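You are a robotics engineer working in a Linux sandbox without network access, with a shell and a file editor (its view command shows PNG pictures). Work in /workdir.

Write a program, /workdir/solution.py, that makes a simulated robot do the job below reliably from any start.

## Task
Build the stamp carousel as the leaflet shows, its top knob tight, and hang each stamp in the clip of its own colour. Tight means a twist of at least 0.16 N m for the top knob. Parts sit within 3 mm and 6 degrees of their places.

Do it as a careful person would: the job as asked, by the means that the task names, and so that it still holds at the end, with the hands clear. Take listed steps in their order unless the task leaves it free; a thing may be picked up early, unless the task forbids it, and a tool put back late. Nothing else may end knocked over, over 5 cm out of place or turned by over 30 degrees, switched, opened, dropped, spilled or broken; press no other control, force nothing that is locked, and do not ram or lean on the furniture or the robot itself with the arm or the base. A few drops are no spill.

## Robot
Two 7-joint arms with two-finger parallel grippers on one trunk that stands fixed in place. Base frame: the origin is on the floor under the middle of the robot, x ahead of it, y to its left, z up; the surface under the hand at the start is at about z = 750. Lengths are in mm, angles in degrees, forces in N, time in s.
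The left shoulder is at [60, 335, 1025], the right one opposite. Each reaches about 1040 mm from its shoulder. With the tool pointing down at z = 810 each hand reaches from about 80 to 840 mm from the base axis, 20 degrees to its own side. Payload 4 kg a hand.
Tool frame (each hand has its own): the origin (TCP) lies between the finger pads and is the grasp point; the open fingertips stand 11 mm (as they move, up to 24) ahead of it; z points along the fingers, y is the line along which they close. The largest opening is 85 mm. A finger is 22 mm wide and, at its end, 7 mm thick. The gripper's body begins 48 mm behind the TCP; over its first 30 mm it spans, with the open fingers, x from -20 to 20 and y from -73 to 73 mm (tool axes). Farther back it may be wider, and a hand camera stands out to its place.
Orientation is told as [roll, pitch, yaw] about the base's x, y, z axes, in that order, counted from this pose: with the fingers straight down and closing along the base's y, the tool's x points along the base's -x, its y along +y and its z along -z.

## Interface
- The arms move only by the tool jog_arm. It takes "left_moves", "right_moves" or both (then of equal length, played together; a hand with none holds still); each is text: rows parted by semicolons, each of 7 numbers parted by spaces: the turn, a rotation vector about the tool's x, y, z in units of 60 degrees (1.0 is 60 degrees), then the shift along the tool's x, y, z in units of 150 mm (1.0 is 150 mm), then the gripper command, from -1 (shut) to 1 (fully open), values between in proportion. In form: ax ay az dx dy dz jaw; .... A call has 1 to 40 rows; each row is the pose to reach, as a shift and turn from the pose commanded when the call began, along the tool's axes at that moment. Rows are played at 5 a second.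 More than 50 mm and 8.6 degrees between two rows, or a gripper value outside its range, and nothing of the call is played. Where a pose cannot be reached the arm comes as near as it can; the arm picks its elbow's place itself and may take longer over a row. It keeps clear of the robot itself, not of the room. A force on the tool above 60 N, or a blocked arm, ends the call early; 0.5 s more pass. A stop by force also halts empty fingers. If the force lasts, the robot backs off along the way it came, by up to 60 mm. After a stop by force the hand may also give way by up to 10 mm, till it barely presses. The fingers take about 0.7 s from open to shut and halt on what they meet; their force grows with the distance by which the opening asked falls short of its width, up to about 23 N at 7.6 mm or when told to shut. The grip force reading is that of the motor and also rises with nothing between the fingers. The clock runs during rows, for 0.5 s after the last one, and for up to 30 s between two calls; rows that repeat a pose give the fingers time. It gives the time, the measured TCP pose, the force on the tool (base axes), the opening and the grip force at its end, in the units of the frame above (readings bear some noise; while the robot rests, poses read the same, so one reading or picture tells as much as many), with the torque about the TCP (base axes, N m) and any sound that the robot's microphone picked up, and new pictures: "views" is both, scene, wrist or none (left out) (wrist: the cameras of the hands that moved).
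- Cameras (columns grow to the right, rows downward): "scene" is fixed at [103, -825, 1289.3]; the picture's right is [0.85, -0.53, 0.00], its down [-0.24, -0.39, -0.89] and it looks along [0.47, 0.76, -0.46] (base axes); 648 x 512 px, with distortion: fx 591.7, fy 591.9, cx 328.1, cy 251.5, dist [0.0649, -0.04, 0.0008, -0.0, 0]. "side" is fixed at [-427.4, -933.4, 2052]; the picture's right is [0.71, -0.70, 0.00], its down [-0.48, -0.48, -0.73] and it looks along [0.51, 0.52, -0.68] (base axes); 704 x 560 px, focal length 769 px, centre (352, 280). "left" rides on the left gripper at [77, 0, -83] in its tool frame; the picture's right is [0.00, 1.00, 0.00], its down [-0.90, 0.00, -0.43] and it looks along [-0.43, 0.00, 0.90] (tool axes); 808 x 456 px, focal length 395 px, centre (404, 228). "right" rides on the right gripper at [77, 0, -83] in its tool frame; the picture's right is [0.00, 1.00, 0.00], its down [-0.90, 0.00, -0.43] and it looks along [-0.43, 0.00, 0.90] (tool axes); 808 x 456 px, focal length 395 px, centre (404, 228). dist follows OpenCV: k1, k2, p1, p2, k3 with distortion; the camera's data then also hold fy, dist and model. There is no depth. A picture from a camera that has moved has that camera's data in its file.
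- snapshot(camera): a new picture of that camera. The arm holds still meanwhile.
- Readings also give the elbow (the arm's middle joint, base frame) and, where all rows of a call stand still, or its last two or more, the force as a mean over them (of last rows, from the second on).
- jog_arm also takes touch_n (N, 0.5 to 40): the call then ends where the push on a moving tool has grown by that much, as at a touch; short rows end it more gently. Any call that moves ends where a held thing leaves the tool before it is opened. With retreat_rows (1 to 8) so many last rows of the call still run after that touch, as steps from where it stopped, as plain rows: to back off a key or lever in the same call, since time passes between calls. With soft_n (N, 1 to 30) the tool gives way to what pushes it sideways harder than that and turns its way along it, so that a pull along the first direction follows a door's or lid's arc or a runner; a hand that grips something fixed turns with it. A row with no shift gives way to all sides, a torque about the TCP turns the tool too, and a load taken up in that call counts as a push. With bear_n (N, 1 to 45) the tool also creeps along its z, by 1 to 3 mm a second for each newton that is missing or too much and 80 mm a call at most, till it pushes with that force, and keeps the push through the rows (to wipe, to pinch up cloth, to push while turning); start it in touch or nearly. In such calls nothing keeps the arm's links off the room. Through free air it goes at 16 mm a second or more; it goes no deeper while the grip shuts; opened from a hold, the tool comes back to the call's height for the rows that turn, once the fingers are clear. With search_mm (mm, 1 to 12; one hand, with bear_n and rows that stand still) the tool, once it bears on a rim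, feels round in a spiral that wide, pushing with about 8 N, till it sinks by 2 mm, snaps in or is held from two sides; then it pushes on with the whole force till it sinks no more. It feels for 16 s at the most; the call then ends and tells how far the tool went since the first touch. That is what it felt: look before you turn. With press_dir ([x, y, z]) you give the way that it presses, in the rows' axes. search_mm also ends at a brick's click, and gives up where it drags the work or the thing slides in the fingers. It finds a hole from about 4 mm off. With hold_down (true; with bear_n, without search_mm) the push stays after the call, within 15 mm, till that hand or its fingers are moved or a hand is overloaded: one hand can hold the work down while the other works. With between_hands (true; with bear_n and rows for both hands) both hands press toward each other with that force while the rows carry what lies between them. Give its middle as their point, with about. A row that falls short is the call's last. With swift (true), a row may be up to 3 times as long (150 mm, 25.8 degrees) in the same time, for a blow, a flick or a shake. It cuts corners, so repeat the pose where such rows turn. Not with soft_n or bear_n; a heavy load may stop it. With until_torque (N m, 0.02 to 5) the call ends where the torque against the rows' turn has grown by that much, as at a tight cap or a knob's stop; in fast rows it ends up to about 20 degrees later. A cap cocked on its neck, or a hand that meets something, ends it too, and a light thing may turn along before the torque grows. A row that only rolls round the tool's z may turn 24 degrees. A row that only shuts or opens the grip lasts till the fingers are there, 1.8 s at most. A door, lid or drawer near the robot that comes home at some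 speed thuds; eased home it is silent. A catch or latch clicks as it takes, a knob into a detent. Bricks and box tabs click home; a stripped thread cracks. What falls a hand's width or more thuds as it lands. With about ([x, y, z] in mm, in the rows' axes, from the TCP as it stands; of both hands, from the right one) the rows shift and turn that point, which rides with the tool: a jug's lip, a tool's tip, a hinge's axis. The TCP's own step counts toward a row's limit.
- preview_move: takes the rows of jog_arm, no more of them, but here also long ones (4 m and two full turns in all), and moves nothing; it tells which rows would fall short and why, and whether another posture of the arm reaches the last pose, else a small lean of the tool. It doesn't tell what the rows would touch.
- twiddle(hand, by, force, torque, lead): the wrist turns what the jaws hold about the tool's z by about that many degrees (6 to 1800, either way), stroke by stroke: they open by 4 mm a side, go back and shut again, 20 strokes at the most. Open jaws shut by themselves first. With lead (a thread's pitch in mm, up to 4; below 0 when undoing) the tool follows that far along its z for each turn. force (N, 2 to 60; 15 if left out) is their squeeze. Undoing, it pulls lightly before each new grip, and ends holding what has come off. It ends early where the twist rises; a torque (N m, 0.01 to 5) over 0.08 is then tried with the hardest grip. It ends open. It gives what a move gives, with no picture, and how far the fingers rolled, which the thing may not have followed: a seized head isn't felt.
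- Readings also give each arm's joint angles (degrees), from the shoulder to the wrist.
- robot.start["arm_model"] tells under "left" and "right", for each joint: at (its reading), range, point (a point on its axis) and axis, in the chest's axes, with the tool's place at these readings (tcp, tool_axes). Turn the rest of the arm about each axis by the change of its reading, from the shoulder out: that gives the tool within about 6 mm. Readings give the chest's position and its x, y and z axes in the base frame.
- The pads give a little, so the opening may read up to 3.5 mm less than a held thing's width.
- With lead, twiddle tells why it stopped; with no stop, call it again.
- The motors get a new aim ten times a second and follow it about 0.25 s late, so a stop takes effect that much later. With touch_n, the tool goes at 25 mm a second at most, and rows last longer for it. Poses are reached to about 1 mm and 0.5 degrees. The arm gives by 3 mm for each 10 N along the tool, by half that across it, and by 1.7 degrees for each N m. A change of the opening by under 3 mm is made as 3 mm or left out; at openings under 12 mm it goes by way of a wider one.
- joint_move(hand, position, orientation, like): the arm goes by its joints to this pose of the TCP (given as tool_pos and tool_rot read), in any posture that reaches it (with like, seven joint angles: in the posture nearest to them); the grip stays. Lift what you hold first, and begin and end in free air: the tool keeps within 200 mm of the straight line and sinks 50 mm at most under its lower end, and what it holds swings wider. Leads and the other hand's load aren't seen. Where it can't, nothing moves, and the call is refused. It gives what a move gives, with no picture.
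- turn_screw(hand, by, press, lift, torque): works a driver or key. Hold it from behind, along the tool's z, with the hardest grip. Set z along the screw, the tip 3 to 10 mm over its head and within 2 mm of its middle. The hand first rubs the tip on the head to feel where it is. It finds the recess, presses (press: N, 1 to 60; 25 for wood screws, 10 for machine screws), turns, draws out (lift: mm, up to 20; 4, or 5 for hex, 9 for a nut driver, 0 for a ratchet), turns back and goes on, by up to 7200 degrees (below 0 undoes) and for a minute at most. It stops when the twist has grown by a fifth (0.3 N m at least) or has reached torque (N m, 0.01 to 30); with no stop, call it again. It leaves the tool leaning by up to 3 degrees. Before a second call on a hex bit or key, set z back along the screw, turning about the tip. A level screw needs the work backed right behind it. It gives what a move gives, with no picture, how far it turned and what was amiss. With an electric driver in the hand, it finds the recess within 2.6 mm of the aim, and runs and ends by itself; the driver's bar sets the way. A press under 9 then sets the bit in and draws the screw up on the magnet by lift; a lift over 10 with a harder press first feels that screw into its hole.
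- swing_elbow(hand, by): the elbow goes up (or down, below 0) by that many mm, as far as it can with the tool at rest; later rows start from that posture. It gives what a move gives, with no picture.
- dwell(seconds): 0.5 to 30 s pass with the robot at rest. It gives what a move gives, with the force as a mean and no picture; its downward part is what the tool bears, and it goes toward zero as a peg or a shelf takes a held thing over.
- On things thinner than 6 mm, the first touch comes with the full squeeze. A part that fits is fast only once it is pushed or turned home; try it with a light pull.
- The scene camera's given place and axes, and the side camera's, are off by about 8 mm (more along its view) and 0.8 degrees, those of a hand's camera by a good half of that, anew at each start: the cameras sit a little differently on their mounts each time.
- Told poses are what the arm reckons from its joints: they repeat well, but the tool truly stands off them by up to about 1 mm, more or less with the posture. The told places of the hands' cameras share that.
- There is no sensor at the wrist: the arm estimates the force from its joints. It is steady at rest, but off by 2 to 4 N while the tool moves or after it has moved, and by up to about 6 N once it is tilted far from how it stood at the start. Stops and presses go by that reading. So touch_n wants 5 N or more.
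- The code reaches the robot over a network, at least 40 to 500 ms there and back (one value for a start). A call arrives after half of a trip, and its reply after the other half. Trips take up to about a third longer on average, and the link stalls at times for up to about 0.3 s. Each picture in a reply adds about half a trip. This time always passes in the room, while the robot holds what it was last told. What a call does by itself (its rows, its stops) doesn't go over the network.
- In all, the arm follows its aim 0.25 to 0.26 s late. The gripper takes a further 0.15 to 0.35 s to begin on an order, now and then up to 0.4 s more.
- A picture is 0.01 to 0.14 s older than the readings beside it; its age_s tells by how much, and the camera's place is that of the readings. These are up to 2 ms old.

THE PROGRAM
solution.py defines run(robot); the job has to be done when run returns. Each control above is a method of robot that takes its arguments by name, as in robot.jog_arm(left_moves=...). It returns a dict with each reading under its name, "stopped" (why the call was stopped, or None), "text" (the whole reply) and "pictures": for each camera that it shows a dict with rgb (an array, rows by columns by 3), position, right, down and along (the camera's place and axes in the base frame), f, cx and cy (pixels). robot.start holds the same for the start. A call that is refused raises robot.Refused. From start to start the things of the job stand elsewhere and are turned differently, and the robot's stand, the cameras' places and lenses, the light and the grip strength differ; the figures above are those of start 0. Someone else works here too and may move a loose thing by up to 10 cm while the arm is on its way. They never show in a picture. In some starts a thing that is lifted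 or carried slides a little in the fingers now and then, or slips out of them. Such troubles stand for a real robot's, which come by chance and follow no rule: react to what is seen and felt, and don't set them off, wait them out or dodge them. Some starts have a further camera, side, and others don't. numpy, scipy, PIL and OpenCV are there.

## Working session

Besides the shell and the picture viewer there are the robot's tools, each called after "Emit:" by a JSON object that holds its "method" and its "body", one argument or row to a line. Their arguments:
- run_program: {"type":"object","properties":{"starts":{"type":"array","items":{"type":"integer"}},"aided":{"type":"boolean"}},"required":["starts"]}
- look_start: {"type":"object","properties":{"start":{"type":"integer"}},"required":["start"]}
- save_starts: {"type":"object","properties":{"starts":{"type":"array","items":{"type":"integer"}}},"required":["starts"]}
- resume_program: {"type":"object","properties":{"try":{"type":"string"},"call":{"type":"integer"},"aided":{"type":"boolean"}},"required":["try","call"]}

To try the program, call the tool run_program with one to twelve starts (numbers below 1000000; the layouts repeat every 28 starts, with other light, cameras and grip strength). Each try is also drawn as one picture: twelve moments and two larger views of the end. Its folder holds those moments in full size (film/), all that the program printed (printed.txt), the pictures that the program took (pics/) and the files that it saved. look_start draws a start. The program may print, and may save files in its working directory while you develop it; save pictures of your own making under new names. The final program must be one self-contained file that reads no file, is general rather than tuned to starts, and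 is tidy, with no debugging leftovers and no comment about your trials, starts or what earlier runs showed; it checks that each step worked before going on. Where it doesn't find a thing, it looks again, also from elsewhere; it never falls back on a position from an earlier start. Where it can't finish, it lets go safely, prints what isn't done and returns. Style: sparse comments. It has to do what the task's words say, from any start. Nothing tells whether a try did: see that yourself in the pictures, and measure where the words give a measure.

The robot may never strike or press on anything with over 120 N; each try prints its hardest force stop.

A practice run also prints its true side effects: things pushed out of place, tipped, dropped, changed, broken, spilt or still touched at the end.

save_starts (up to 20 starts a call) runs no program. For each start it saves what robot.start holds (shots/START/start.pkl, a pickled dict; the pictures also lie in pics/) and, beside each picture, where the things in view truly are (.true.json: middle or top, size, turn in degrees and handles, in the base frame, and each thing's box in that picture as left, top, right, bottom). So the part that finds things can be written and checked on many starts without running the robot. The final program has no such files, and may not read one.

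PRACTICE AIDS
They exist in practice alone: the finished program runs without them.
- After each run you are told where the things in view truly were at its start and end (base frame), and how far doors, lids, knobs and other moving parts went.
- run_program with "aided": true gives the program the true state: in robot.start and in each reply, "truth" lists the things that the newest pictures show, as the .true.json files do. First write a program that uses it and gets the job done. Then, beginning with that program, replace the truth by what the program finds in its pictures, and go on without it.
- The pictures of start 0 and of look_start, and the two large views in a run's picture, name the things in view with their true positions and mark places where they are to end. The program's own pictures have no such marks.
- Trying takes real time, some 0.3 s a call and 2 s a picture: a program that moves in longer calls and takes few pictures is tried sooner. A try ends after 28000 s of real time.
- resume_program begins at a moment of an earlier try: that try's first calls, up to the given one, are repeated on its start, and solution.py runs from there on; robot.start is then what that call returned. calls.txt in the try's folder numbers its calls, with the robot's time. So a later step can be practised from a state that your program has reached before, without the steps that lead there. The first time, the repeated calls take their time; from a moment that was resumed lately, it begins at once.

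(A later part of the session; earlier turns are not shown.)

```bash
cd /workdir && cat src/d_view.py src/e_find.py
```

```text
LENS = Pose((77, 0, -82.7), Rotation.from_euler("xyz", [-25.48, 0, 90], degrees=True).as_matrix())

CORNERS = grid((-1, 1), (-1, 1), (-1, 1))
# Hue and its spread, least and most saturation, least and most brightness against the table's grey.
PAINTS = {
    "red": (1, 7, 0.42, 2, 0.35, 9), "yellow": (45, 5, 0.56, 2, 0.35, 9), "green": (131, 14, 0.3, 2, 0.25, 9),
    "blue": (224, 10, 0.34, 2, 0.3, 9), "pink": (337, 9, 0.24, 0.7, 0.5, 9), "orange": (23, 5, 0.55, 2, 0.7, 9),
    "teal": (179, 12, 0.32, 2, 0.35, 9), "purple": (270, 13, 0.28, 2, 0.35, 9), "brass": (40, 7, 0.55, 2, 0.2, 9),
    "wood": (29, 8, 0.2, 0.66, 0.2, 9), "black": (0, 999, -1, 0.3, -1, 0.7), "table": (0, 999, -1, 0.1, 0.45, 1.6),
    "cloth": (50, 30, 0.06, 0.22, 1.0, 9),
}


class Camera:
    """How a hand's camera truly sits on its mount, and its colour cast."""

    def __init__(self):
        self.error, self.grey = np.zeros(6), np.full(3, 120, np.float32)


class View:
    def __init__(self, picture, camera, opening):
        u, _, vt = np.linalg.svd(np.array([picture["right"], picture["down"], picture["along"]]).T)
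        self.told = Pose(picture["position"], u @ vt)
        self.tool = self.told @ LENS.inverse()
        self.camera, self.opening, self.rgb = camera, opening, np.asarray(picture["rgb"])
        self.focal, self.middle = picture["f"], np.array([picture["cx"], picture["cy"]]) - 0.5
        self.size = np.array(self.rgb.shape[1::-1])
        self.image = cv2.GaussianBlur(self.rgb.astype(np.float32), (0, 0), 0.6)
        self.maps = {}
        self.remount()

    def remount(self):
        self.eye = self.told @ Pose().nudged(self.camera.error)
        self.free = np.ones(self.rgb.shape[:2], np.uint8)
        for centre, half in list(zip(*hand_boxes(self.opening)))[:8]:
            corners = self.pixels(self.tool(centre + (half + 0.8) * CORNERS))
            cv2.fillConvexPoly(self.free, cv2.convexHull(np.rint(corners).astype(np.int32)), 0)

    def pixels(self, points):
        q = self.eye.local(points)
        return q[..., :2] / np.maximum(q[..., 2:], 1) * self.focal + self.middle

    def shows(self, points):
        """Which points lie in the picture and not behind the fingers."""
        uv = self.pixels(points)
        inside = ((uv > 3) & (uv < self.size - 4)).all(-1)
        seen = inside & (self.pick(self.free, uv) > 0)
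        near = inside & ~seen & (self.tool.local(points)[..., 2] < 30)
        if near.any():
            eye = self.tool.local(self.eye.p)
            ray = 1 / (self.tool.local(points[near]) - eye + 1e-6)[:, None]
            centre, half = (b[:8] for b in hand_boxes(self.opening))
            a, b = (centre - half - 0.6 - eye) * ray, (centre + half + 0.6 - eye) * ray
            enter, leave = np.minimum(a, b).max(-1), np.maximum(a, b).min(-1)
            seen[near] = ~((enter < leave) & (enter > 0) & (enter < 1)).any(1)
        return seen

    def pick(self, image, uv):
        u, v = np.moveaxis(np.clip(np.rint(uv), 0, self.size - 1).astype(int), -1, 0)
        return image[v, u]

    def normals(self, points, tangents):
        uv = self.pixels(points)
        return uv, unit(self.pixels(points + tangents * 0.5) - uv)[:, ::-1] * [1, -1]

    def edges(self, points, tangents, reach):
        """For each model edge point: the picture's edge nearby, its normal and its strength."""
        uv, normal = self.normals(points, tangents)
        k = np.arange(-reach - 2, reach + 3)
        side = normal[:, None, None, ::-1] * [-1, 1] * np.array([[-1], [0], [1.0]])
        at = (uv[:, None, None] + normal[:, None, None] * k[:, None, None] + side).astype(np.float32)
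        line = cv2.remap(self.image, at.reshape(len(uv), -1, 2), None, cv2.INTER_LINEAR, borderMode=cv2.BORDER_REPLICATE)
        line = line.reshape(len(uv), len(k), 3, 3).mean(2)
        step = line[:, 2:] - line[:, :-2]
        step += 0.7 * (step - step.mean(-1, keepdims=True))
        step = np.linalg.norm(step, axis=-1) / (line.mean((1, 2))[:, None] + 25)
        a, b, c, k = step[:, :-2], step[:, 1:-1], step[:, 2:], k[2:-2]
        merit = np.where((b >= a) & (b > c), np.sqrt(b) * np.exp(-0.5 * (k / (0.8 * reach)) ** 2), 0)
        rows, j = np.arange(len(uv)), merit.argmax(1)
        a, b, c = a[rows, j], b[rows, j], c[rows, j]
        off = np.clip(k[j] + (a - c) / np.minimum(2 * (a - 2 * b + c), -1e-6), -reach - 1, reach + 1)
        return uv + normal * off[:, None], normal, np.clip((b - 0.05) / 0.25, 0, 1) * (merit[rows, j] > 0)

    def contrast(self, uv, normal):
        """Strength, 0 to 1, of edges with that normal at or next to those pixels."""
        if "edges" not in self.maps:
            light = cv2.GaussianBlur(self.image.mean(-1), (0, 0), 2) + 25
            image = self.image + 0.7 * (self.image - self.image.mean(-1, keepdims=True))
            gx, gy = (cv2.Sobel(image, -1, *d, scale=0.25) for d in ((1, 0), (0, 1)))
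            xx, xy, yy = (np.einsum("ijk,ijk->ij", a, b) / light ** 2 for a, b in ((gx, gx), (gx, gy), (gy, gy)))
            ways = [toward(22.5 * k)[:2].tolist() for k in range(8)]
            steps = [np.sqrt(np.maximum(c * c * xx + 2 * c * s * xy + s * s * yy, 0)) for c, s in ways]
            maps = [np.clip((steps[k] - 1.3 * steps[k - 4] - 0.04) * 1000, 0, 255).astype(np.uint8) for k in range(8)]
            self.maps["edges"] = np.dstack([m // 2 + cv2.dilate(m, np.ones((3, 3))) // 2 for m in maps])
        way = np.rint(np.arctan2(normal[:, 1], normal[:, 0]) * 8 / math.pi).astype(int) % 8
        u, v = np.moveaxis(np.clip(np.rint(uv), 0, self.size - 1).astype(int), -1, 0)
        return self.maps["edges"][v, u, way] / np.float32(255)

    def paint(self, name):
        """How like that paint each pixel is, 0 to 1."""
        if "hsv" not in self.maps:
            self.maps["hsv"] = cv2.cvtColor(self.image / self.camera.grey, cv2.COLOR_RGB2HSV)
        if name not in self.maps:
            hue, saturation, value = np.moveaxis(self.maps["hsv"], -1, 0)
            tone, spread, pale, deep, dark, bright = PAINTS[name]
            like = np.exp(-0.5 * (wrap(hue - tone) / spread) ** 2)
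            for inside in (saturation - pale, deep - saturation, 0.4 * (value - dark), 0.4 * (bright - value)):
                like *= np.clip(inside / 0.1 + 0.5, 0, 1)
            self.maps[name] = (like * 255).astype(np.uint8)
        return self.maps[name]


class Part:
    def __init__(self, name, shape, colours=(), pose=None):
        self.name, self.shape, self.colours, self.pose = name, shape, colours, pose
        self.mounted = False

    @property
    def centre(self):
        return self.pose(self.shape.centre)

    def cloud(self):
        return self.pose(self.shape.cloud)

    def at(self, pose):
        return Part(self.name, self.shape, self.colours, pose)


def unhidden(points, view, others):
    seen = view.shows(points)
    for other in others:
        if seen.any():
            seen[seen] = ~other.shape.hides(other.pose.local(points[seen]), other.pose.local(view.eye.p))
    return seen


def in_front(part, view, others):
    """The other parts that may cover this one in the view."""
    ray = unit(part.centre - view.eye.p)
    return [other for other in others if other is not part and other.name != part.name
            and np.linalg.norm(cross(other.centre - view.eye.p, ray)) < other.shape.radius + part.shape.radius]


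def outline(part, view, others=()):
    i, weight = part.shape.outline(part.pose.local(view.eye.p))
    seen = unhidden(part.pose(part.shape.points[i]), view, in_front(part, view, others))
    return part.shape.points[i[seen]], part.shape.tangents[i[seen]], weight[seen]


def pad_edges(opening):
    tip, inner, outer = fingertip(opening) - 0.7, opening / 2 - 0.25, opening / 2 + 7.6
    ends = np.array([[(9.5, inner, tip), (9.5, outer, tip)], [(9.5, outer, tip), (9.8, outer + 0.1, tip - 7.4)],
                     [(9.5, inner, tip), (-9.5, inner, tip)], [(-9.5, inner, tip), (-11.1, inner + 0.5, tip - 36.8)]])
    a, b = np.vstack([ends, ends * [1, -1, 1]]).transpose(1, 0, 2)
    t = np.linspace(0.12, 0.88, 12)[:, None, None]
    return (a + (b - a) * t).reshape(-1, 3), np.tile(unit(b - a), (12, 1))


class Prior:
    """What is known of a part's pose: spreads in mm and degrees along some axes, about one of its points."""

    def __init__(self, part, spread, axes=np.eye(3), pivot=None):
        self.part, self.pose = part, part.pose
        self.pivot = part.shape.centre if pivot is None else pivot
        self.weight = np.kron(np.eye(2), axes.T) / np.array(spread, float)[:, None]

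    def error(self):
        now = self.part.pose
        return self.weight @ np.r_[now(self.pivot) - self.pose(self.pivot), turn_of(now.R @ self.pose.R.T)]

    def move(self, x):
        R = turn(x[3:]) @ self.part.pose.R
        self.part.pose = Pose(self.part.pose(self.pivot) + x[:3] - R @ self.pivot, R)


def fit(priors, views, reaches=(4, 3, 2), others=(), calibrate=False):
    """Moves the parts, and if asked the cameras' mounts, till their outlines lie on the pictures' edges."""
    cameras = list({view.camera: 0 for view in views}) if calibrate else []
    size = 6 * (len(priors) + len(cameras))
    mount_weight = np.diag([1 / 5.0] * 3 + [1 / 0.4] * 3)
    for reach in reaches:
        matches = []
        for view in views:
            for k, prior in enumerate(priors):
                part = prior.part
                if (abs(view.pixels(part.centre) - view.middle) < view.size / 2 + 3 * part.shape.radius).all():
                    points, tangents, weight = outline(part, view, others)
                    if len(points) > 5:
                        uv, normal, strength = view.edges(part.pose(points), tangents @ part.pose.R.T, reach)
                        matches.append((view, k, points, uv, normal, weight * strength ** 2))
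            if calibrate and view.opening > 80:
                points, tangents = pad_edges(view.opening)
                uv, normal, strength = view.edges(view.tool(points), tangents @ view.tool.R.T, reach)
                matches.append((view, None, view.tool(points), uv, normal, 0.3 * strength ** 2))
        for _ in range(4):
            H, g = np.zeros((size, size)), np.zeros(size)
            for view, k, points, uv, normal, weight in matches:
                X = points if k is None else priors[k].part.pose(points)
                q = view.eye.local(X)
                miss = ((view.pixels(X) - uv) * normal).sum(1)
                slope = np.c_[normal, -(normal * q[:, :2]).sum(1) / q[:, 2]] * view.focal / q[:, 2:]
                J = np.zeros((len(X), size))
                if k is not None:
                    push, lever = slope @ view.eye.R.T, X - priors[k].part.pose(priors[k].pivot)
                    J[:, 6 * k:6 * k + 6] = np.c_[push, np.radians(cross(lever, push))]
                if calibrate:
                    c = 6 * (len(priors) + cameras.index(view.camera))
                    J[:, c:c + 6] = -np.c_[slope, np.radians(cross(q, slope))]
                weight = weight / (1 + (miss / (0.3 * reach)) ** 2)
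                H += J.T @ (J * weight[:, None])
                g += J.T @ (miss * weight)
            known = [(p.weight, p.error()) for p in priors] + [(mount_weight, mount_weight @ c.error) for c in cameras]
            for k, (W, error) in enumerate(known):
                H[6 * k:6 * k + 6, 6 * k:6 * k + 6] += W.T @ W
                g[6 * k:6 * k + 6] += W.T @ error
            step = -np.linalg.solve(H, g).reshape(-1, 6)
            for prior, x in zip(priors, step):
                prior.move(x)
            for camera, x in zip(cameras, step[len(priors):]):
                camera.error = camera.error + x
            for view in views if calibrate else ():
                view.remount()


def calibrate_on_pads(views):
    """The open fingers tell where the camera sits on the hand."""
    first, steps = views[0], np.arange(-18, 18.1, 1.2)
    points, tangents = pad_edges(first.opening)
    points, shifts = first.tool(points), grid(steps, steps, steps)
    normal = first.normals(points, tangents @ first.tool.R.T)[1]
    uv = first.pixels(points - (shifts @ first.eye.R.T)[:, None])
    score = sum(view.contrast(uv, normal).mean(1) for view in views)
    first.camera.error = first.camera.error + np.r_[shifts[score.argmax()], 0, 0, 0]
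    for view in views:
        view.remount()
    fit([], views, (5, 3, 2), calibrate=True)


class Plan:
    """Pictures laid flat on a level plane over the table, 2 mm a cell."""

    corner, cell, cells = np.array([100.0, -720.0]), 2.0, (390, 700)

    def __init__(self, views):
        self.views = views

    def layers(self, images, height):
        ends = np.float32([[0, 0], [9, 0], [9, 9], [0, 9]])
        for view, image in zip(self.views, images):
            below = (view.eye.p[:2] - self.corner) / self.cell + ends
            pixels = view.eye.local(np.c_[self.corner + self.cell * below, np.full(4, height)])
            frame = np.array([[view.focal, 0, view.middle[0]], [0, view.focal, view.middle[1]], [0, 0, 1]])
            H = np.linalg.lstsq(np.c_[below[:, ::-1], np.ones(4)], pixels @ frame.T, rcond=None)[0].T
            flat, seen = (cv2.warpPerspective(m, H, self.cells[::-1], flags=cv2.INTER_LINEAR | cv2.WARP_INVERSE_MAP)
                          for m in (image, view.free))
            depth = np.add.outer(H[2, 1] * np.arange(self.cells[0]), H[2, 0] * np.arange(self.cells[1])) + H[2, 2]
            yield flat.astype(np.float32), (seen * (depth > 40) * np.clip((620 - depth) / 250, 0, 1)).astype(np.float32)

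    def vote(self, layers):
        total, count = 0, 0.35
        for flat, seen in layers:
            total, count = total + flat * seen, count + seen
        return total / count

    def paint(self, name, height):
        return self.vote(self.layers([view.paint(name) for view in self.views], height)) / 255

    def brightness(self, height):
        return self.layers([view.image[..., 1] for view in self.views], height)

    def dark_spots(self, height, radius, ring):
        """High where a dark disc has a brighter ring all round it."""
        n = round(ring / self.cell)
        kernel = (abs(np.hypot(*np.mgrid[-n:n + 1, -n:n + 1]) - ring / self.cell) < 0.5).astype(np.uint8)
        layers = []
        for flat, seen in self.brightness(height):
            middle = cv2.GaussianBlur(flat, (0, 0), radius / self.cell / 2)
            like = np.clip(1 - (middle + 8) / (cv2.erode(flat, kernel) + 8), 0, 0.6)
            layers.append((like, cv2.erode(seen, kernel)))
        return self.vote(layers)

    def blur(self, image, width):
        return cv2.GaussianBlur(image, (0, 0), width / self.cell)

    def index(self, points):
        cell = np.clip(np.rint((points[..., :2] - self.corner) / self.cell), 0, np.array(self.cells) - 1).astype(int)
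        return cell[..., 0], cell[..., 1]

    def places(self):
        return self.corner + self.cell * np.moveaxis(np.indices(self.cells), 0, -1)

    def peaks(self, stack, count, apart, least):
        """The best cells of a stack of maps: value, layer and place."""
        stack, places, found = np.array(stack), self.places(), []
        best, layer = stack.max(0), stack.argmax(0)
        for _ in range(count):
            i = np.unravel_index(best.argmax(), best.shape)
            if best[i] < least:
                break
            found.append((best[i], layer[i], places[i]))
            best[np.linalg.norm(places - places[i], axis=-1) < apart] = -9
        return found


def balance_colours(views):
    spots = grid(np.arange(300, 640, 6.0), np.arange(-420, 420, 6.0), [TABLE])
    colours = np.vstack([view.pick(view.image, view.pixels(spots[view.shows(spots)])) for view in views]) + 1
    tint, grey = colours / colours.mean(1, keepdims=True), np.ones(3)
    for spread in (0.16, 0.08, 0.04):
        plain = (abs(tint - grey).max(1) < spread) & (colours.mean(1) > 50)
        grey = np.median(tint[plain], 0)
    views[0].camera.grey = (grey * np.median(colours[plain])).astype(np.float32)
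    for view in views:
        view.maps = {key: m for key, m in view.maps.items() if key == "edges"}


def best_views(point, views, count):
    seen = [view for view in views if view.shows(point + 12 * CORNERS).mean() > 0.6]
    return sorted(seen, key=lambda view: np.linalg.norm(view.eye.p - point))[:count]


def paint_groups(part):
    names = {str(k): colour for k, colour in enumerate(part.colours)} | {"wood": "wood", "black": "black"}
    groups = [(colour, np.flatnonzero(part.shape.paints == key)) for key, colour in names.items()]
    return [(colour, i) for colour, i in groups if len(i)]


def likeness(part, view, others=()):
    """How well the view bears out the part's pose, 0 to 1, and how much of the part it can see."""
    points, tangents, weight = outline(part, view, others)
    whole = part.shape.outline(part.pose.local(view.eye.p))[1].sum()
    if weight.sum() < 0.1 * whole:
        return 0.0, 0.0
    points = part.pose(points)
    uv, normal, strength = view.edges(points, tangents @ part.pose.R.T, 3)
    miss = ((view.pixels(points) - uv) * normal).sum(1) / max(1, 200 / view.eye.local(part.centre)[2])
    scores = [np.average(np.sqrt(strength) * np.exp(-0.5 * miss ** 2), weights=weight)]
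    shape, eye, tints = part.shape, part.pose.local(view.eye.p), []
    for colour, i in paint_groups(part):
        i = i[(shape.normals[i] * unit(eye - shape.skin[i])).sum(1) > 0.3]
        i = i[::len(i) // 60 + 1]
        points = part.pose(shape.skin[i])
        points = points[unhidden(points, view, [part] + in_front(part, view, others))]
        if len(points) > 3:
            tints.append((view.pick(view.paint(colour), view.pixels(points)).mean() / 255, 0.3 if colour == "wood" else 1))
    if tints:
        scores.append(np.average([t for t, _ in tints], weights=[w for _, w in tints]))
    return float(np.prod(scores) ** (1 / len(scores))), weight.sum() / whole


def agreement(part, views, others=()):
    score, share = np.array([likeness(part, view, others) for view in views] + [(0, 0.1)]).T
    return score @ share / share.sum()


def rough_scores(part, places, turns, views, edges):
    """Quick scores of many poses at once, by colours or by edges."""
    shape, total = part.shape, 0
    for view in views:
        eye = np.einsum("nij,ni->nj", turns, view.eye.p - places)
        ray = unit(eye - shape.centre)

        def placed(points):
            return places[:, None] + points @ turns.transpose(0, 2, 1)

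        if edges:
            i = np.random.default_rng(0).permutation(len(shape.points))[:700]
            a, b = ray @ shape.face1[i].T, ray @ shape.face2[i].T
            pose, j = np.nonzero(np.where(shape.sharp[i], np.maximum(a, b) > 0, abs(a + b) < 0.25))
            R, i = turns[pose], i[j]
            points = places[pose] + np.einsum("nij,nj->ni", R, shape.points[i])
            uv, normal = view.normals(points, np.einsum("nij,nj->ni", R, shape.tangents[i]))
            like = view.contrast(uv, normal) * view.pick(view.free, uv)
            total += np.bincount(pose, like * shape.length[i], len(places)) / np.bincount(pose, shape.length[i], len(places))
        groups = paint_groups(part)
        for colour, i in groups:
            i = np.random.default_rng(0).permutation(i)[:120 // len(groups)]
            facing = np.clip(ray @ shape.normals[i].T, 0.01, 0.5)
            like = view.pick(view.paint(colour), view.pixels(placed(shape.skin[i]))) / 255
            total += (like * facing).sum(1) / facing.sum(1) / len(groups)
    return total


def lowest(shape, turns):
    return (turns[:, 2] @ shape.cloud[::3].T).min(1)


def search(part, anchor, spots, turns, views, others, tries=3):
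    """Tries the part with its anchor at each spot and in each turn. Gives the best score and pose."""
    flat = (turns[:, 2, 2] > 0.9999).all()
    low = np.tile(lowest(part.shape, turns), len(spots))
    places = (spots[:, None] - turns @ anchor).reshape(-1, 3)
    turns = np.tile(turns, (len(spots), 1, 1))
    keep = np.flatnonzero(abs(places[:, 2] + low - TABLE - 5) < 11)
    if len(keep) > 700:
        keep = keep[np.argsort(-rough_scores(part, places[keep], turns[keep], views[:3], False))[:700]]
    if len(keep):
        keep = keep[np.argsort(-rough_scores(part, places[keep], turns[keep], views[:4], True))]
    tried, results = [], [(0.0, None)]
    for k in keep:
        trial = part.at(Pose(places[k], turns[k]))
        if all(difference(trial, pose) > 4 for pose in tried):
            tried.append(trial.pose)
            tilt = 0.1 if flat else 10
            fit([Prior(trial, [5, 5, 4, tilt, tilt, 10])], views, (5, 4, 3, 2), others)
            height = trial.cloud()[:, 2].min() - TABLE
            score = agreement(trial, views, others) - 0.03 * max(0, -2 - height)
            results.append((score + 0.04 * (flat and min(abs(height), abs(height - BOARD)) < 2), trial.pose))
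            if len(tried) == tries:
                break
    return max(results, key=lambda result: result[0])


def difference(part, pose):
    """How far the part's surface stands out of its shape at another pose."""
    return part.shape.gap(pose.local(part.pose(part.shape.cloud[::9]))).max()


def attitudes(leans, spins, step=12):
    """Turns whose axis leans by those angles, all round, with each of the spins about it."""
    turns = []
    for angle in leans:
        ways = max(1, round(360 * math.sin(math.radians(angle)) / step))
        turns += [turn(angle * toward(360 * k / ways)) @ yawed(spin + 360 * k / ways) for k in range(ways) for spin in spins]
    return np.array(turns)


def around(place, heights, reach=3.0):
    return np.r_[place, 0] + grid((-reach, 0, reach), (-reach, 0, reach), heights)


def stamp_guesses(part, plan):
    shape = part.shape
    anchor = UP * (shape.head + shape.height) / 2
    half = 180 if shape is LARGE_STAMP else 90
    standing = [attitudes((0,), range(0, half, 6)), attitudes((10, 18), range(0, half, 12), 7)]
    lying = [attitudes((76, 88, 100), range(0, half, 45), 8), attitudes((32, 46, 60, 112, 180), range(0, half, 30), 14)]
    filled = [cv2.morphologyEx(view.paint(part.colours[0]), cv2.MORPH_CLOSE, disc(9)) for view in plan.views]
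    peaks = []
    for heights, families in ((np.array([12, 20, 28]), lying), (anchor[2] + np.array([0, 4, 8]), standing)):
        heights = heights + TABLE
        votes = [plan.blur(plan.vote(plan.layers(filled, height)) / 255, 7) for height in heights]
        peaks += [(vote, heights[k], place, families) for vote, k, place in plan.peaks(votes, 3, 20, 0.2)]
    for _, height, place, families in sorted(peaks, key=lambda peak: -peak[0]):
        yield anchor, around(place, height + np.array([-3, 2]), 2.5), families


def disc(radius):
    return cv2.getStructuringElement(cv2.MORPH_ELLIPSE, (2 * radius + 1,) * 2)


def knob_guesses(part, plan):
    heights = TABLE + np.array([8, 15, 22, 30])
    votes = [plan.blur(plan.paint("brass", height), 7) for height in heights]
    families = [attitudes((0,), (0,)), attitudes((55, 70, 85), (0,), 15), attitudes((15, 165, 180), (0,), 15)]
    for _, k, place in plan.peaks(votes, 4, 30, 0.25):
        yield KNOB.centre, around(place, TABLE + np.array([14.5, 18.5, 22.5])), families


def wheel_guesses(part, plan):
    clips = [np.minimum(plan.blur(plan.paint(colour, TABLE + 12), 7), 0.2) for colour in part.colours]
    headings, votes = np.arange(0, 360, 8), []
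    for angle in headings:
        shifts = [np.rint(-part.shape.reach * toward(angle + 90 * k)[:2] / plan.cell).astype(int) for k in range(4)]
        votes.append(sum(np.roll(clip, shift, (0, 1)) for clip, shift in zip(clips, shifts)))
    for _, k, place in plan.peaks(votes, 2, 30, 0.25):
        level = attitudes((0,), headings[k] + np.arange(-8, 9, 4))
        tilted = np.vstack([turn(7 * toward(a)) @ level for a in range(0, 360, 45)])
        steps = np.arange(-7.5, 8, 2.5)
        yield np.zeros(3), np.r_[place, TABLE] + grid(steps, steps, (0, BOARD)), [level, tilted]


def sleeve_guesses(part, plan):
    heights = TABLE + SLEEVE + np.array([0, BOARD])
    for _, k, place in plan.peaks([plan.dark_spots(height, 3, 6.6) for height in heights], 4, 15, 0.15):
        yield UP * SLEEVE, around(place, heights[k:k + 1], 1.2), [attitudes((0,), (0,)), attitudes((10,), (0,))]
    # A lying sleeve shows a bright streak between darker flanks.
    u, v = np.mgrid[-14:15, -14:15] * plan.cell
    headings, streaks = np.arange(0, 180, 10), []
    light = np.log(plan.vote(plan.brightness(TABLE + 17)) + 10)
    steel = 1 - plan.blur(plan.paint("wood", TABLE + 17), 3)
    for angle in headings:
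        c, s, _ = toward(angle)
        strips = [np.exp(-0.5 * ((v * c - u * s - off) / 2) ** 2) * (abs(u * c + v * s) < 22) for off in (-8, 0, 8)]
        left, middle, right = (cv2.filter2D(light, -1, strip / strip.sum()) for strip in strips)
        streaks.append((middle - np.maximum(left, right)) * steel)
    for _, k, place in plan.peaks(streaks, 5, 25, 0.1):
        turns = np.array([yawed(headings[k] + a) @ turn([0, b, 0]) for a in (-7, 0, 7) for b in (81, 90, 99)])
        spots = np.r_[place, 0] + grid(np.arange(-6, 7, 2.0), np.arange(-4, 5, 2.0), TABLE + np.array([9, 13, 17])) @ yawed(headings[k]).T
        yield TUBE.centre, spots, [turns]


def find_foot(views):
    plan = Plan(views)
    layers = []
    for flat, seen in plan.brightness(TABLE + 9):
        def mean(inner, outer):
            r = np.hypot(*np.mgrid[-38:39, -38:39]) * plan.cell
            kernel = np.float32((r >= inner) & (r < outer))
            share = cv2.filter2D(seen, -1, kernel / kernel.sum())
            return cv2.filter2D(np.log(flat + 10) * seen, -1, kernel / kernel.sum()) / (share + 1e-3), share
        (middle, a), (ring, b) = mean(40, 58), mean(62, 74)
        layers.append((ring - middle, a * b * (np.minimum(a, b) > 0.3)))
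    results = [(0.0, None)]
    for _, _, place in plan.peaks([plan.vote(layers)], 4, 60, 0.1):
        foot = Part("foot", FOOT, (), Pose([*place, TABLE]))
        fit([Prior(foot, [8, 8, 1, 0.1, 0.1, 0.1])], views, (8, 5, 3, 2))
        results.append((agreement(foot, views), foot.pose))
    return max(results, key=lambda result: result[0])


def find_boards(views):
    plan = Plan(views)
    wood = np.minimum(plan.paint("wood", TABLE + BOARD), 0.6)
    headings, votes = np.arange(-30, 31, 3), []
    u, v = np.mgrid[-90:91, -90:91] * plan.cell
    for angle in headings:
        c, s, _ = toward(angle)
        kernel = np.float32((abs(u * c + v * s) < 135) & (abs(v * c - u * s) < 105))
        votes.append(cv2.filter2D(wood, -1, kernel / kernel.sum()))
    return [Part("board", PLANK, (), Pose([*place, TABLE], yawed(headings[k])))
            for _, k, place in plan.peaks(votes, 2, 230, 0.3)]


GUESSES = {LARGE_STAMP: stamp_guesses, SMALL_STAMP: stamp_guesses, KNOB: knob_guesses, TUBE: sleeve_guesses,
           LARGE_WHEEL: wheel_guesses, SMALL_WHEEL: wheel_guesses}


def find(part, views, others, enough=0.62):
    """Looks for a loose part in the views. Gives the best score and pose."""
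    best = 0.0, None
    for anchor, spots, families in GUESSES[part.shape](part, Plan(views)):
        spot = spots.mean(0)
        near = best_views(spot, views, 5)
        if not near or any(other.shape.gap(other.pose.local(spot)) < 2 for other in others):
            continue
        for turns in families:
            score, pose = search(part, anchor, spots, turns, near, others)
            if score > best[0] and not overlaps(part.at(pose), others):
                best = score, pose
        if best[0] > enough:
            break
    return best


def overlaps(part, others):
    points = part.cloud()[::3]
    return any((other.shape.gap(other.pose.local(points)) < -1.5).mean() > 0.04 for other in others
               if np.linalg.norm(other.centre - part.centre) < other.shape.radius + part.shape.radius)


LARGE_COLOURS, SMALL_COLOURS = ("red", "yellow", "green", "blue"), ("pink", "orange", "teal", "purple")


def kit():
    return ([Part("large wheel", LARGE_WHEEL, LARGE_COLOURS), Part("small wheel", SMALL_WHEEL, SMALL_COLOURS)]
            + [Part(colour + " stamp", LARGE_STAMP, (colour,)) for colour in LARGE_COLOURS]
            + [Part(colour + " stamp", SMALL_STAMP, (colour,)) for colour in SMALL_COLOURS]
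            + [Part("knob", KNOB, ("brass",)), Part("first sleeve", TUBE), Part("second sleeve", TUBE)])
```

```bash
cd /workdir && cat src/f_scene.py dev/dbg.py dev/x_phys.py dev/lib.py dev/build.sh
```

```text
class Scene:
    """What stands on the table, and the room that it leaves for a hand."""

    def __init__(self):
        self.parts, self.boards, self.cloth = [], [], np.zeros((0, 3))
        self.back, self.wall = math.inf, math.inf

    def set_boards(self, boards):
        """The hands stay over the work area: the leaflets lean behind it, and a wall stands at its left."""
        self.boards = boards
        middle = np.mean([board.pose.p for board in boards], 0)
        self.back, self.wall = middle[0] + 215, middle[1] + 545

    def besides(self, *parts):
        return [part for part in self.parts if part not in parts]

    def fixed_gap(self, points):
        gaps = [points[:, 2] - TABLE, self.wall - points[:, 1]]
        gaps.append(np.maximum((self.back - points[:, 0]) * 0.8 + (points[:, 2] - TABLE) * 0.6, points[:, 2] - TABLE - 275))
        return min(np.min(gaps), *(PLANK.gap(board.pose.local(points)).min() for board in self.boards), 30)

    def hand_room(self, tool, opening, things):
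        centre, half = hand_boxes(opening)
        half = half + np.array([0, 0, 2, 3] * 2 + [3] * 7)[:, None]
        room = self.fixed_gap(tool((centre[:, None] + half[:, None] * CORNERS).reshape(-1, 3)))
        clouds = [(tool.local(self.cloth), np.arange(len(centre)))] if tool.p[2] < TABLE + 100 else []
        for thing in things + self.boards:
            near = np.flatnonzero(box_gap(tool.local(thing.centre), centre, half) < thing.shape.radius + room)
            if len(near):
                points = thing.shape.points if thing.shape is PLANK else thing.shape.cloud
                clouds.append(((tool.inverse() @ thing.pose)(points), near))
        for points, near in clouds:
            for k in near:
                close = points[abs(points[:, 2] - centre[k, 2]) < half[k, 2] + room]
                room = min(room, box_gap(close, centre[k], half[k]).min(initial=room))
        return room

    def part_room(self, part, things):
        points, room = part.pose(part.shape.cloud[::3]), 30
        for thing in things:
            if np.linalg.norm(thing.centre - part.centre) < thing.shape.radius + part.shape.radius + room:
                room = min(room, thing.shape.gap(thing.pose.local(points)).min())
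        return room

    def floor(self, place, radius):
        """Height of the level ground within that radius, or None at an edge or off the boards' span."""
        corners = np.vstack([board.pose(CORNERS * (135, 105, 0)) for board in self.boards])[:, :2]
        if cv2.pointPolygonTest(cv2.convexHull(np.float32(corners)), (float(place[0]), float(place[1])), True) < radius / 2:
            return None
        inside = min((abs(board.pose.local(np.r_[place[:2], 0])[:2]) - (135, 105)).max() for board in self.boards)
        return TABLE if inside > radius else TABLE + BOARD if inside < -radius else None


class Slipped(Trouble):
    """The held part has left the fingers."""


class Route:
    """A checked way in: where the hand hovers first, and in which posture."""

    def __init__(self, arm, hover, posture, cost):
        self.arm, self.hover, self.posture, self.cost = arm, hover, posture, cost


class Arm:
    def __init__(self, robot, name, scene):
        self.robot, self.name, self.scene = robot, name, scene
        self.side = 1 if name == "left" else -1
        start = robot.start
        self.chain = Chain(start["arm_model"][name], Pose(start["chest position"], np.array(start["chest axes"]).T))
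        self.camera, self.held, self.grip, self.parked = Camera(), None, None, False
        self.note(start)
        self.aim, self.opening = self.tool, 85.0

    def note(self, reply):
        def reading(key):
            return np.array(reply[f"{self.name}_{key}"], float)

        self.joints, self.width, self.force = reading("joint angles"), float(reading("grip_width")), reading("ft_force")
        self.moment, self.text = reading("moment"), reply["text"]
        self.tool = Pose(reading("tool_pos"), Rotation.from_euler("xyz", reading("tool_rot"), degrees=True).as_matrix() @ DOWN)

    def settle(self, reply, goal):
        """Takes in a reply. True if the hand got there."""
        self.note(reply)
        miss = goal.offset(self.tool)
        arrived = not reply["stopped"] and np.linalg.norm(miss[:3]) < 4 and np.linalg.norm(miss[3:]) < 2.5
        self.aim, self.parked = goal if arrived and np.linalg.norm(miss[:3]) < 1.8 else self.tool, False
        if self.held and self.width < min(2 * self.held.shape.girth - 5, 8):
            raise Slipped(f"the {self.held.name} slipped out of the fingers")
        return arrived

    def play(self, poses, **options):
        inverse = self.aim.inverse()
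        rows = [[*turn_of((inverse @ pose).R) / 60, *(inverse @ pose).p / 150, self.opening / 42.5 - 1] for pose in poses]
        text = ";".join(" ".join(f"{value:.5f}" for value in row) for row in rows)
        return self.settle(self.robot.jog_arm(**{f"{self.name}_moves": text}, **options), poses[-1])

    def slide(self, *goals, step=40.0, **options):
        """Straight moves through the goals. True if the hand got there."""
        poses = [self.aim]
        for goal in goals:
            poses += poses[-1].path(goal, step)
        return all(self.play(poses[k:k + 18], **options) for k in range(1, len(poses), 18))

    def jaws(self, opening):
        self.opening = opening
        self.play([self.aim] * 2)

    def look(self):
        return View(self.robot.snapshot(camera=self.name)["pictures"][self.name], self.camera, self.width)

    def strain(self, q):
        """A cost for a posture; infinite where it will not do."""
        margin, joints = self.chain.margin(q), self.chain.forward(q)[2]
        if margin < 2 or joints[3, 1] > self.scene.wall - 60 or joints[3, 1] * self.side < 40:
            return math.inf
        return 0.05 * abs(q[2]) + 0.6 * max(0, 14 - margin) + 8 * (q[5] < 0)

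    def trace(self, q, poses):
        """The posture after straight moves through the poses, and the worst strain on the way."""
        last, worst = self.chain.forward(q)[0], self.strain(q)
        for goal in poses:
            for pose in last.path(goal, 25):
                q = self.chain.follow(q, pose) if worst < math.inf else None
                if q is None:
                    return None, math.inf
                worst = max(worst, self.strain(q))
            last = goal
        return q, worst

    def perch(self, pose, height):
        """The pose raised till the fingers and their load are at that height, and kept within easy reach."""
        low = pose(hand_boxes(40)[0])[:, 2].min() - 20
        if self.held:
            low = min(low, (pose @ self.grip)(self.held.shape.cloud[::7])[:, 2].min())
        pose = pose + UP * max(0, height - low)
        out = pose(self.chain.wrist) - self.chain.shoulder
        farthest = math.sqrt(max(705 ** 2 - out[2] ** 2, 1))
        return pose + unit(out * (1, 1, 0)) * min(0, farthest - across(out))

    def route(self, poses):
        """The best way to play the poses, from the first on, or None if the arm cannot."""
        postures = self.chain.postures(poses[-1], (0, -18, 18, -36, 36, -60, 60))
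        for q in sorted(postures, key=self.strain)[:5]:
            q, cost = self.trace(q, poses[-2::-1])
            if cost < math.inf and self.trace(q, [self.perch(poses[0], TABLE + 110)])[1] < math.inf:
                return Route(self, poses[0], q, cost)
        return None

    def room(self, tool):
        room = self.scene.hand_room(tool, self.width, self.scene.parts)
        if self.held:
            load = self.held.at(tool @ self.grip)
            room = min(room, self.scene.part_room(load, self.scene.parts), self.scene.fixed_gap(load.cloud()[::5]))
        return room

    def transits(self, route):
        """Ways to the route's hover: up, across by the joints, down."""
        for height in TABLE + np.array([110, 160, 215, 260]):
            up, over = self.perch(self.aim, height), self.perch(route.hover, height)
            start, end = self.trace(self.joints, [up])[0], self.trace(route.posture, [over])[0]
            if start is None or end is None:
                continue
            steps = np.linspace(start, end, int(abs(end - start).max() / 8) + 2)
            if all(self.room(self.chain.forward(q)[0]) > 18 for q in steps) and all(
                    self.room(pose) > min(3, self.room(ends[0]) - 1)
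                    for ends in ((self.aim, up), (route.hover, over)) for pose in ends[0].path(ends[1], 20)):
                yield up, over, end

    def swing(self, goal, posture):
        angles = Rotation.from_matrix(goal.R @ DOWN).as_euler("xyz", degrees=True)
        try:
            reply = self.robot.joint_move(hand=self.name, position=goal.p.tolist(), orientation=angles.tolist(), like=posture.tolist())
        except self.robot.Refused:
            return False
        return self.settle(reply, goal)

    def travel(self, route, detour=True):
        """Goes to above the route's hover."""
        for up, over, posture in self.transits(route):
            if np.linalg.norm(up.p - self.aim.p) > 1 and not self.slide(up):
                raise Trouble("the hand could not rise")
            if self.swing(over, posture):
                return
        if not detour:
            raise Trouble(f"the {self.name} hand found no way there")
        middle = Pose(self.chain.shoulder * (1, 0.75, 0) + (370, 0, TABLE + 290), hand_down(0))
        self.travel(self.route([middle]), False)
        self.travel(route, False)

    def go(self, route):
        self.travel(route)
        if np.linalg.norm(route.hover.p - self.aim.p) > 1 and not self.slide(route.hover):
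            raise Trouble("the hand could not come down")

    def park(self):
        if not self.parked:
            place = self.chain.shoulder * (1, 1, 0) + (250, 0, TABLE + 310)
            self.go(self.route([Pose(place, hand_down(0))]))
            self.parked = True


import pickle, time
np.set_printoptions(precision=1, suppress=True, linewidth=200)
_play, _swing, _hold, _car, _look = Arm.play, Arm.swing, Job.check_hold, Job.check_carousel, Arm.look
def _settle(self, reply, goal, _f=Arm.settle):
    try: return _f(self, reply, goal)
    finally:
        self.t = reply["time"]; self.reply = reply
        LOG.write("%6.1f %s to %s miss %s F %s M %s w %.1f %s\n" % (reply["time"], self.name[0], goal.p, goal.offset(self.tool), self.force, self.moment.round(2).tolist(), self.width, reply["stopped"] or "")); LOG.flush()
Arm.settle = _settle
LOG = open("log.txt", "w")
def log(*a): LOG.write(" ".join(map(str, a)) + "\n"); LOG.flush()
def _lk(self):
    v = _look(self); self.last = v; log("       look e", self.aim.offset(v.tool).round(2).tolist()); return v
Arm.look = _lk
SHOTS = []
def crop(v, parts, size=260, half=None, at=None, text=""):
    U = np.vstack([v.pixels(p.pose(outline(p, v, parts)[0])) for p in parts])
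    at = parts[0].centre if at is None else at; c = v.pixels(at)
    h = (half or parts[0].shape.radius * 1.2) * v.focal / max(v.eye.local(at)[2], 30); s = size / 2 / h
    A = np.array([[s, 0, size / 2 - c[0] * s], [0, s, size / 2 - c[1] * s]])
    im = cv2.warpAffine((255 * (v.rgb / 255.) ** .7).astype(np.uint8), A, (size, size), flags=cv2.INTER_CUBIC)
    for u in U @ A[:, :2].T + A[:, 2]:
        if (u >= 0).all() and (u < size - 1).all(): im[int(u[1] + .5), int(u[0] + .5)] = (0, 255, 0)
    cv2.putText(im, text, (2, 12), 0, .42, (255, 255, 0)); SHOTS.append(im[..., ::-1].copy())
    ims = SHOTS + [SHOTS[0] * 0] * (-len(SHOTS) % 6); k = (len(SHOTS) - 1) // 24; ims = ims[24 * k:]
    cv2.imwrite("fits%d.png" % k, np.vstack([np.hstack(ims[i:i + 6]) for i in range(0, len(ims), 6)]))
def _h(self, arm, view=None):
    g = arm.grip; s = _hold(self, arm, view); w = waist(arm.held.shape)
    log("       hold", arm.held.name, "%.2f" % s, arm.grip(w) - g(w), g.offset(arm.grip)[3:]); crop(arm.last, [arm.held], text="%.0f hold %.2f" % (arm.t, s)); return s
Job.check_hold = _h
def _c(self, arm, view):
    p = self.foot.pose; s = _car(self, arm, view); log("       foot %.2f" % s, self.foot.pose.p, p.offset(self.foot.pose)[:3])
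    crop(view, [self.foot] + [q for q in self.scene.parts if q.mounted] + [arm.held] * bool(arm.held), half=75, at=self.foot.pose.p + 80 * UP, text="%.0f foot %.2f" % (arm.t, s)); return s
Job.check_carousel = _c

def run(robot):
    job = Job(robot); t = time.time(); job.survey(); log("survey", time.time() - t, [p.name for p in job.missing()])
    P = job.parts; S = sorted([P["first sleeve"], P["second sleeve"]], key=lambda p: -p.centre[1])
    for n in ["first sleeve", "large wheel", "yellow stamp", "blue stamp", "second sleeve", "small wheel", "knob"]:
        p = P[n]; t = time.time()
        plan = job.plan(p, (0,), job.clip_route if is_stamp(p) else job.spindle_route); log("plan", n, time.time() - t, plan and plan[0].arm.name)
        arm = job.pick(p, *plan)
        (job.hang if is_stamp(p) else job.slip_on)(arm)
        if n != "knob": job.check_carousel(arm, arm.look())
    arm.look(); robot.snapshot(camera="scene")
    for k in range(4):
        r = robot.twiddle(hand=arm.name, by=360, force=20, torque=0.25, lead=1.25); log(r["text"]); arm.note(r); arm.look()
    arm.aim = arm.tool; arm.held = None; arm.opening = 45; arm.slide(arm.aim + 60 * UP); arm.look()
import pickle,time,glob,json,sys,os,re
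os.chdir('/workdir')
for _f in sorted(glob.glob('src/[a-y]_*.py')): exec(compile(open(_f).read(),_f,'exec'))
np.set_printoptions(precision=2,suppress=True,linewidth=170)
def survey_dir(s): return sorted(glob.glob(f'runs/00[67]_start{s}'))[-1]
LAY=[0,3,7,10,11,13,17,19,20,21,23,26]
def load_views(s):
    L=pickle.load(open(survey_dir(s)+'/log.pkl','rb')); C={'left':Camera(),'right':Camera()}
    V=[View(c,C[h],w) for h,c,w in L]
    for v,(h,c,w) in zip(V,L): v.hand=h
    return V,C
def truth_of(s):
    T={}
    for f in glob.glob(f'shots/{s}/pics/*.true.json'):
        for t in json.load(open(f))['things']:
            if 'centre' in t: T[(t['name'],tuple(t['centre']))]=t
    return list(T.values())
def crop(v,parts,size=200,half=None,at=None,gamma=.7):
    U=[v.pixels(p.pose(outline(p,v)[0])) for p in parts]; U=np.vstack(U) if U else np.zeros((0,2))
    c=v.pixels(parts[0].centre if at is None else at)
    if half is None: half=parts[0].shape.radius*1.15
    h=half*v.focal/max(v.eye.local(parts[0].centre if at is None else at)[2],30); s=size/2/h
    A=np.array([[s,0,size/2-c[0]*s],[0,s,size/2-c[1]*s]])
    im=cv2.warpAffine((255*(v.rgb/255.)**gamma).astype(np.uint8),A,(size,size),flags=cv2.INTER_CUBIC)
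    for u in U@A[:,:2].T+A[:,2]:
        if (u>=0).all() and (u<size-1).all(): im[int(u[1]+.5),int(u[0]+.5)]=(0,255,0)
    return im[...,::-1].copy()
def sheet(ims,n,path='tmp/a.png'):
    ims=list(ims); ims+=[ims[0]*0]*(-len(ims)%n); cv2.imwrite(path,np.vstack([np.hstack(ims[i:i+n]) for i in range(0,len(ims),n)]))
def match(p,T):
    key={'knob':'knob','first sleeve':'sleeve','second sleeve':'sleeve','large wheel':'large clip','small wheel':'small clip','foot':'foot','board':'board'}.get(p.name,p.name.split()[0]+' hand')
    c=[t for t in T if key in t['name']]
    if not c: return None
    return min(c,key=lambda t:np.linalg.norm(p.centre-t['centre']))
def load_found(s,views=False):
    L,cal=pickle.load(open(f'tmp/found{s}.pkl','rb')); K={p.name:p for p in kit()}; P=[];B=[]
    for n,p,R in L:
        if n=='board': B.append(Part(n,PLANK,(),Pose(p,R)))
        elif n=='foot': P.append(Part(n,FOOT,(),Pose(p,R)))
        else: P.append(K[n].at(Pose(p,R)))
    if not views: return P,B
    V,C=load_views(s)
    for h in C: C[h].error,C[h].grey=cal[h]
    for v in V: v.remount()
    return P,B,V
#!/bin/bash
cd /workdir; cat src/[a-y]_*.py "$@" > solution.py; python -c "compile(open('solution.py').read(),'s','exec')"
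```

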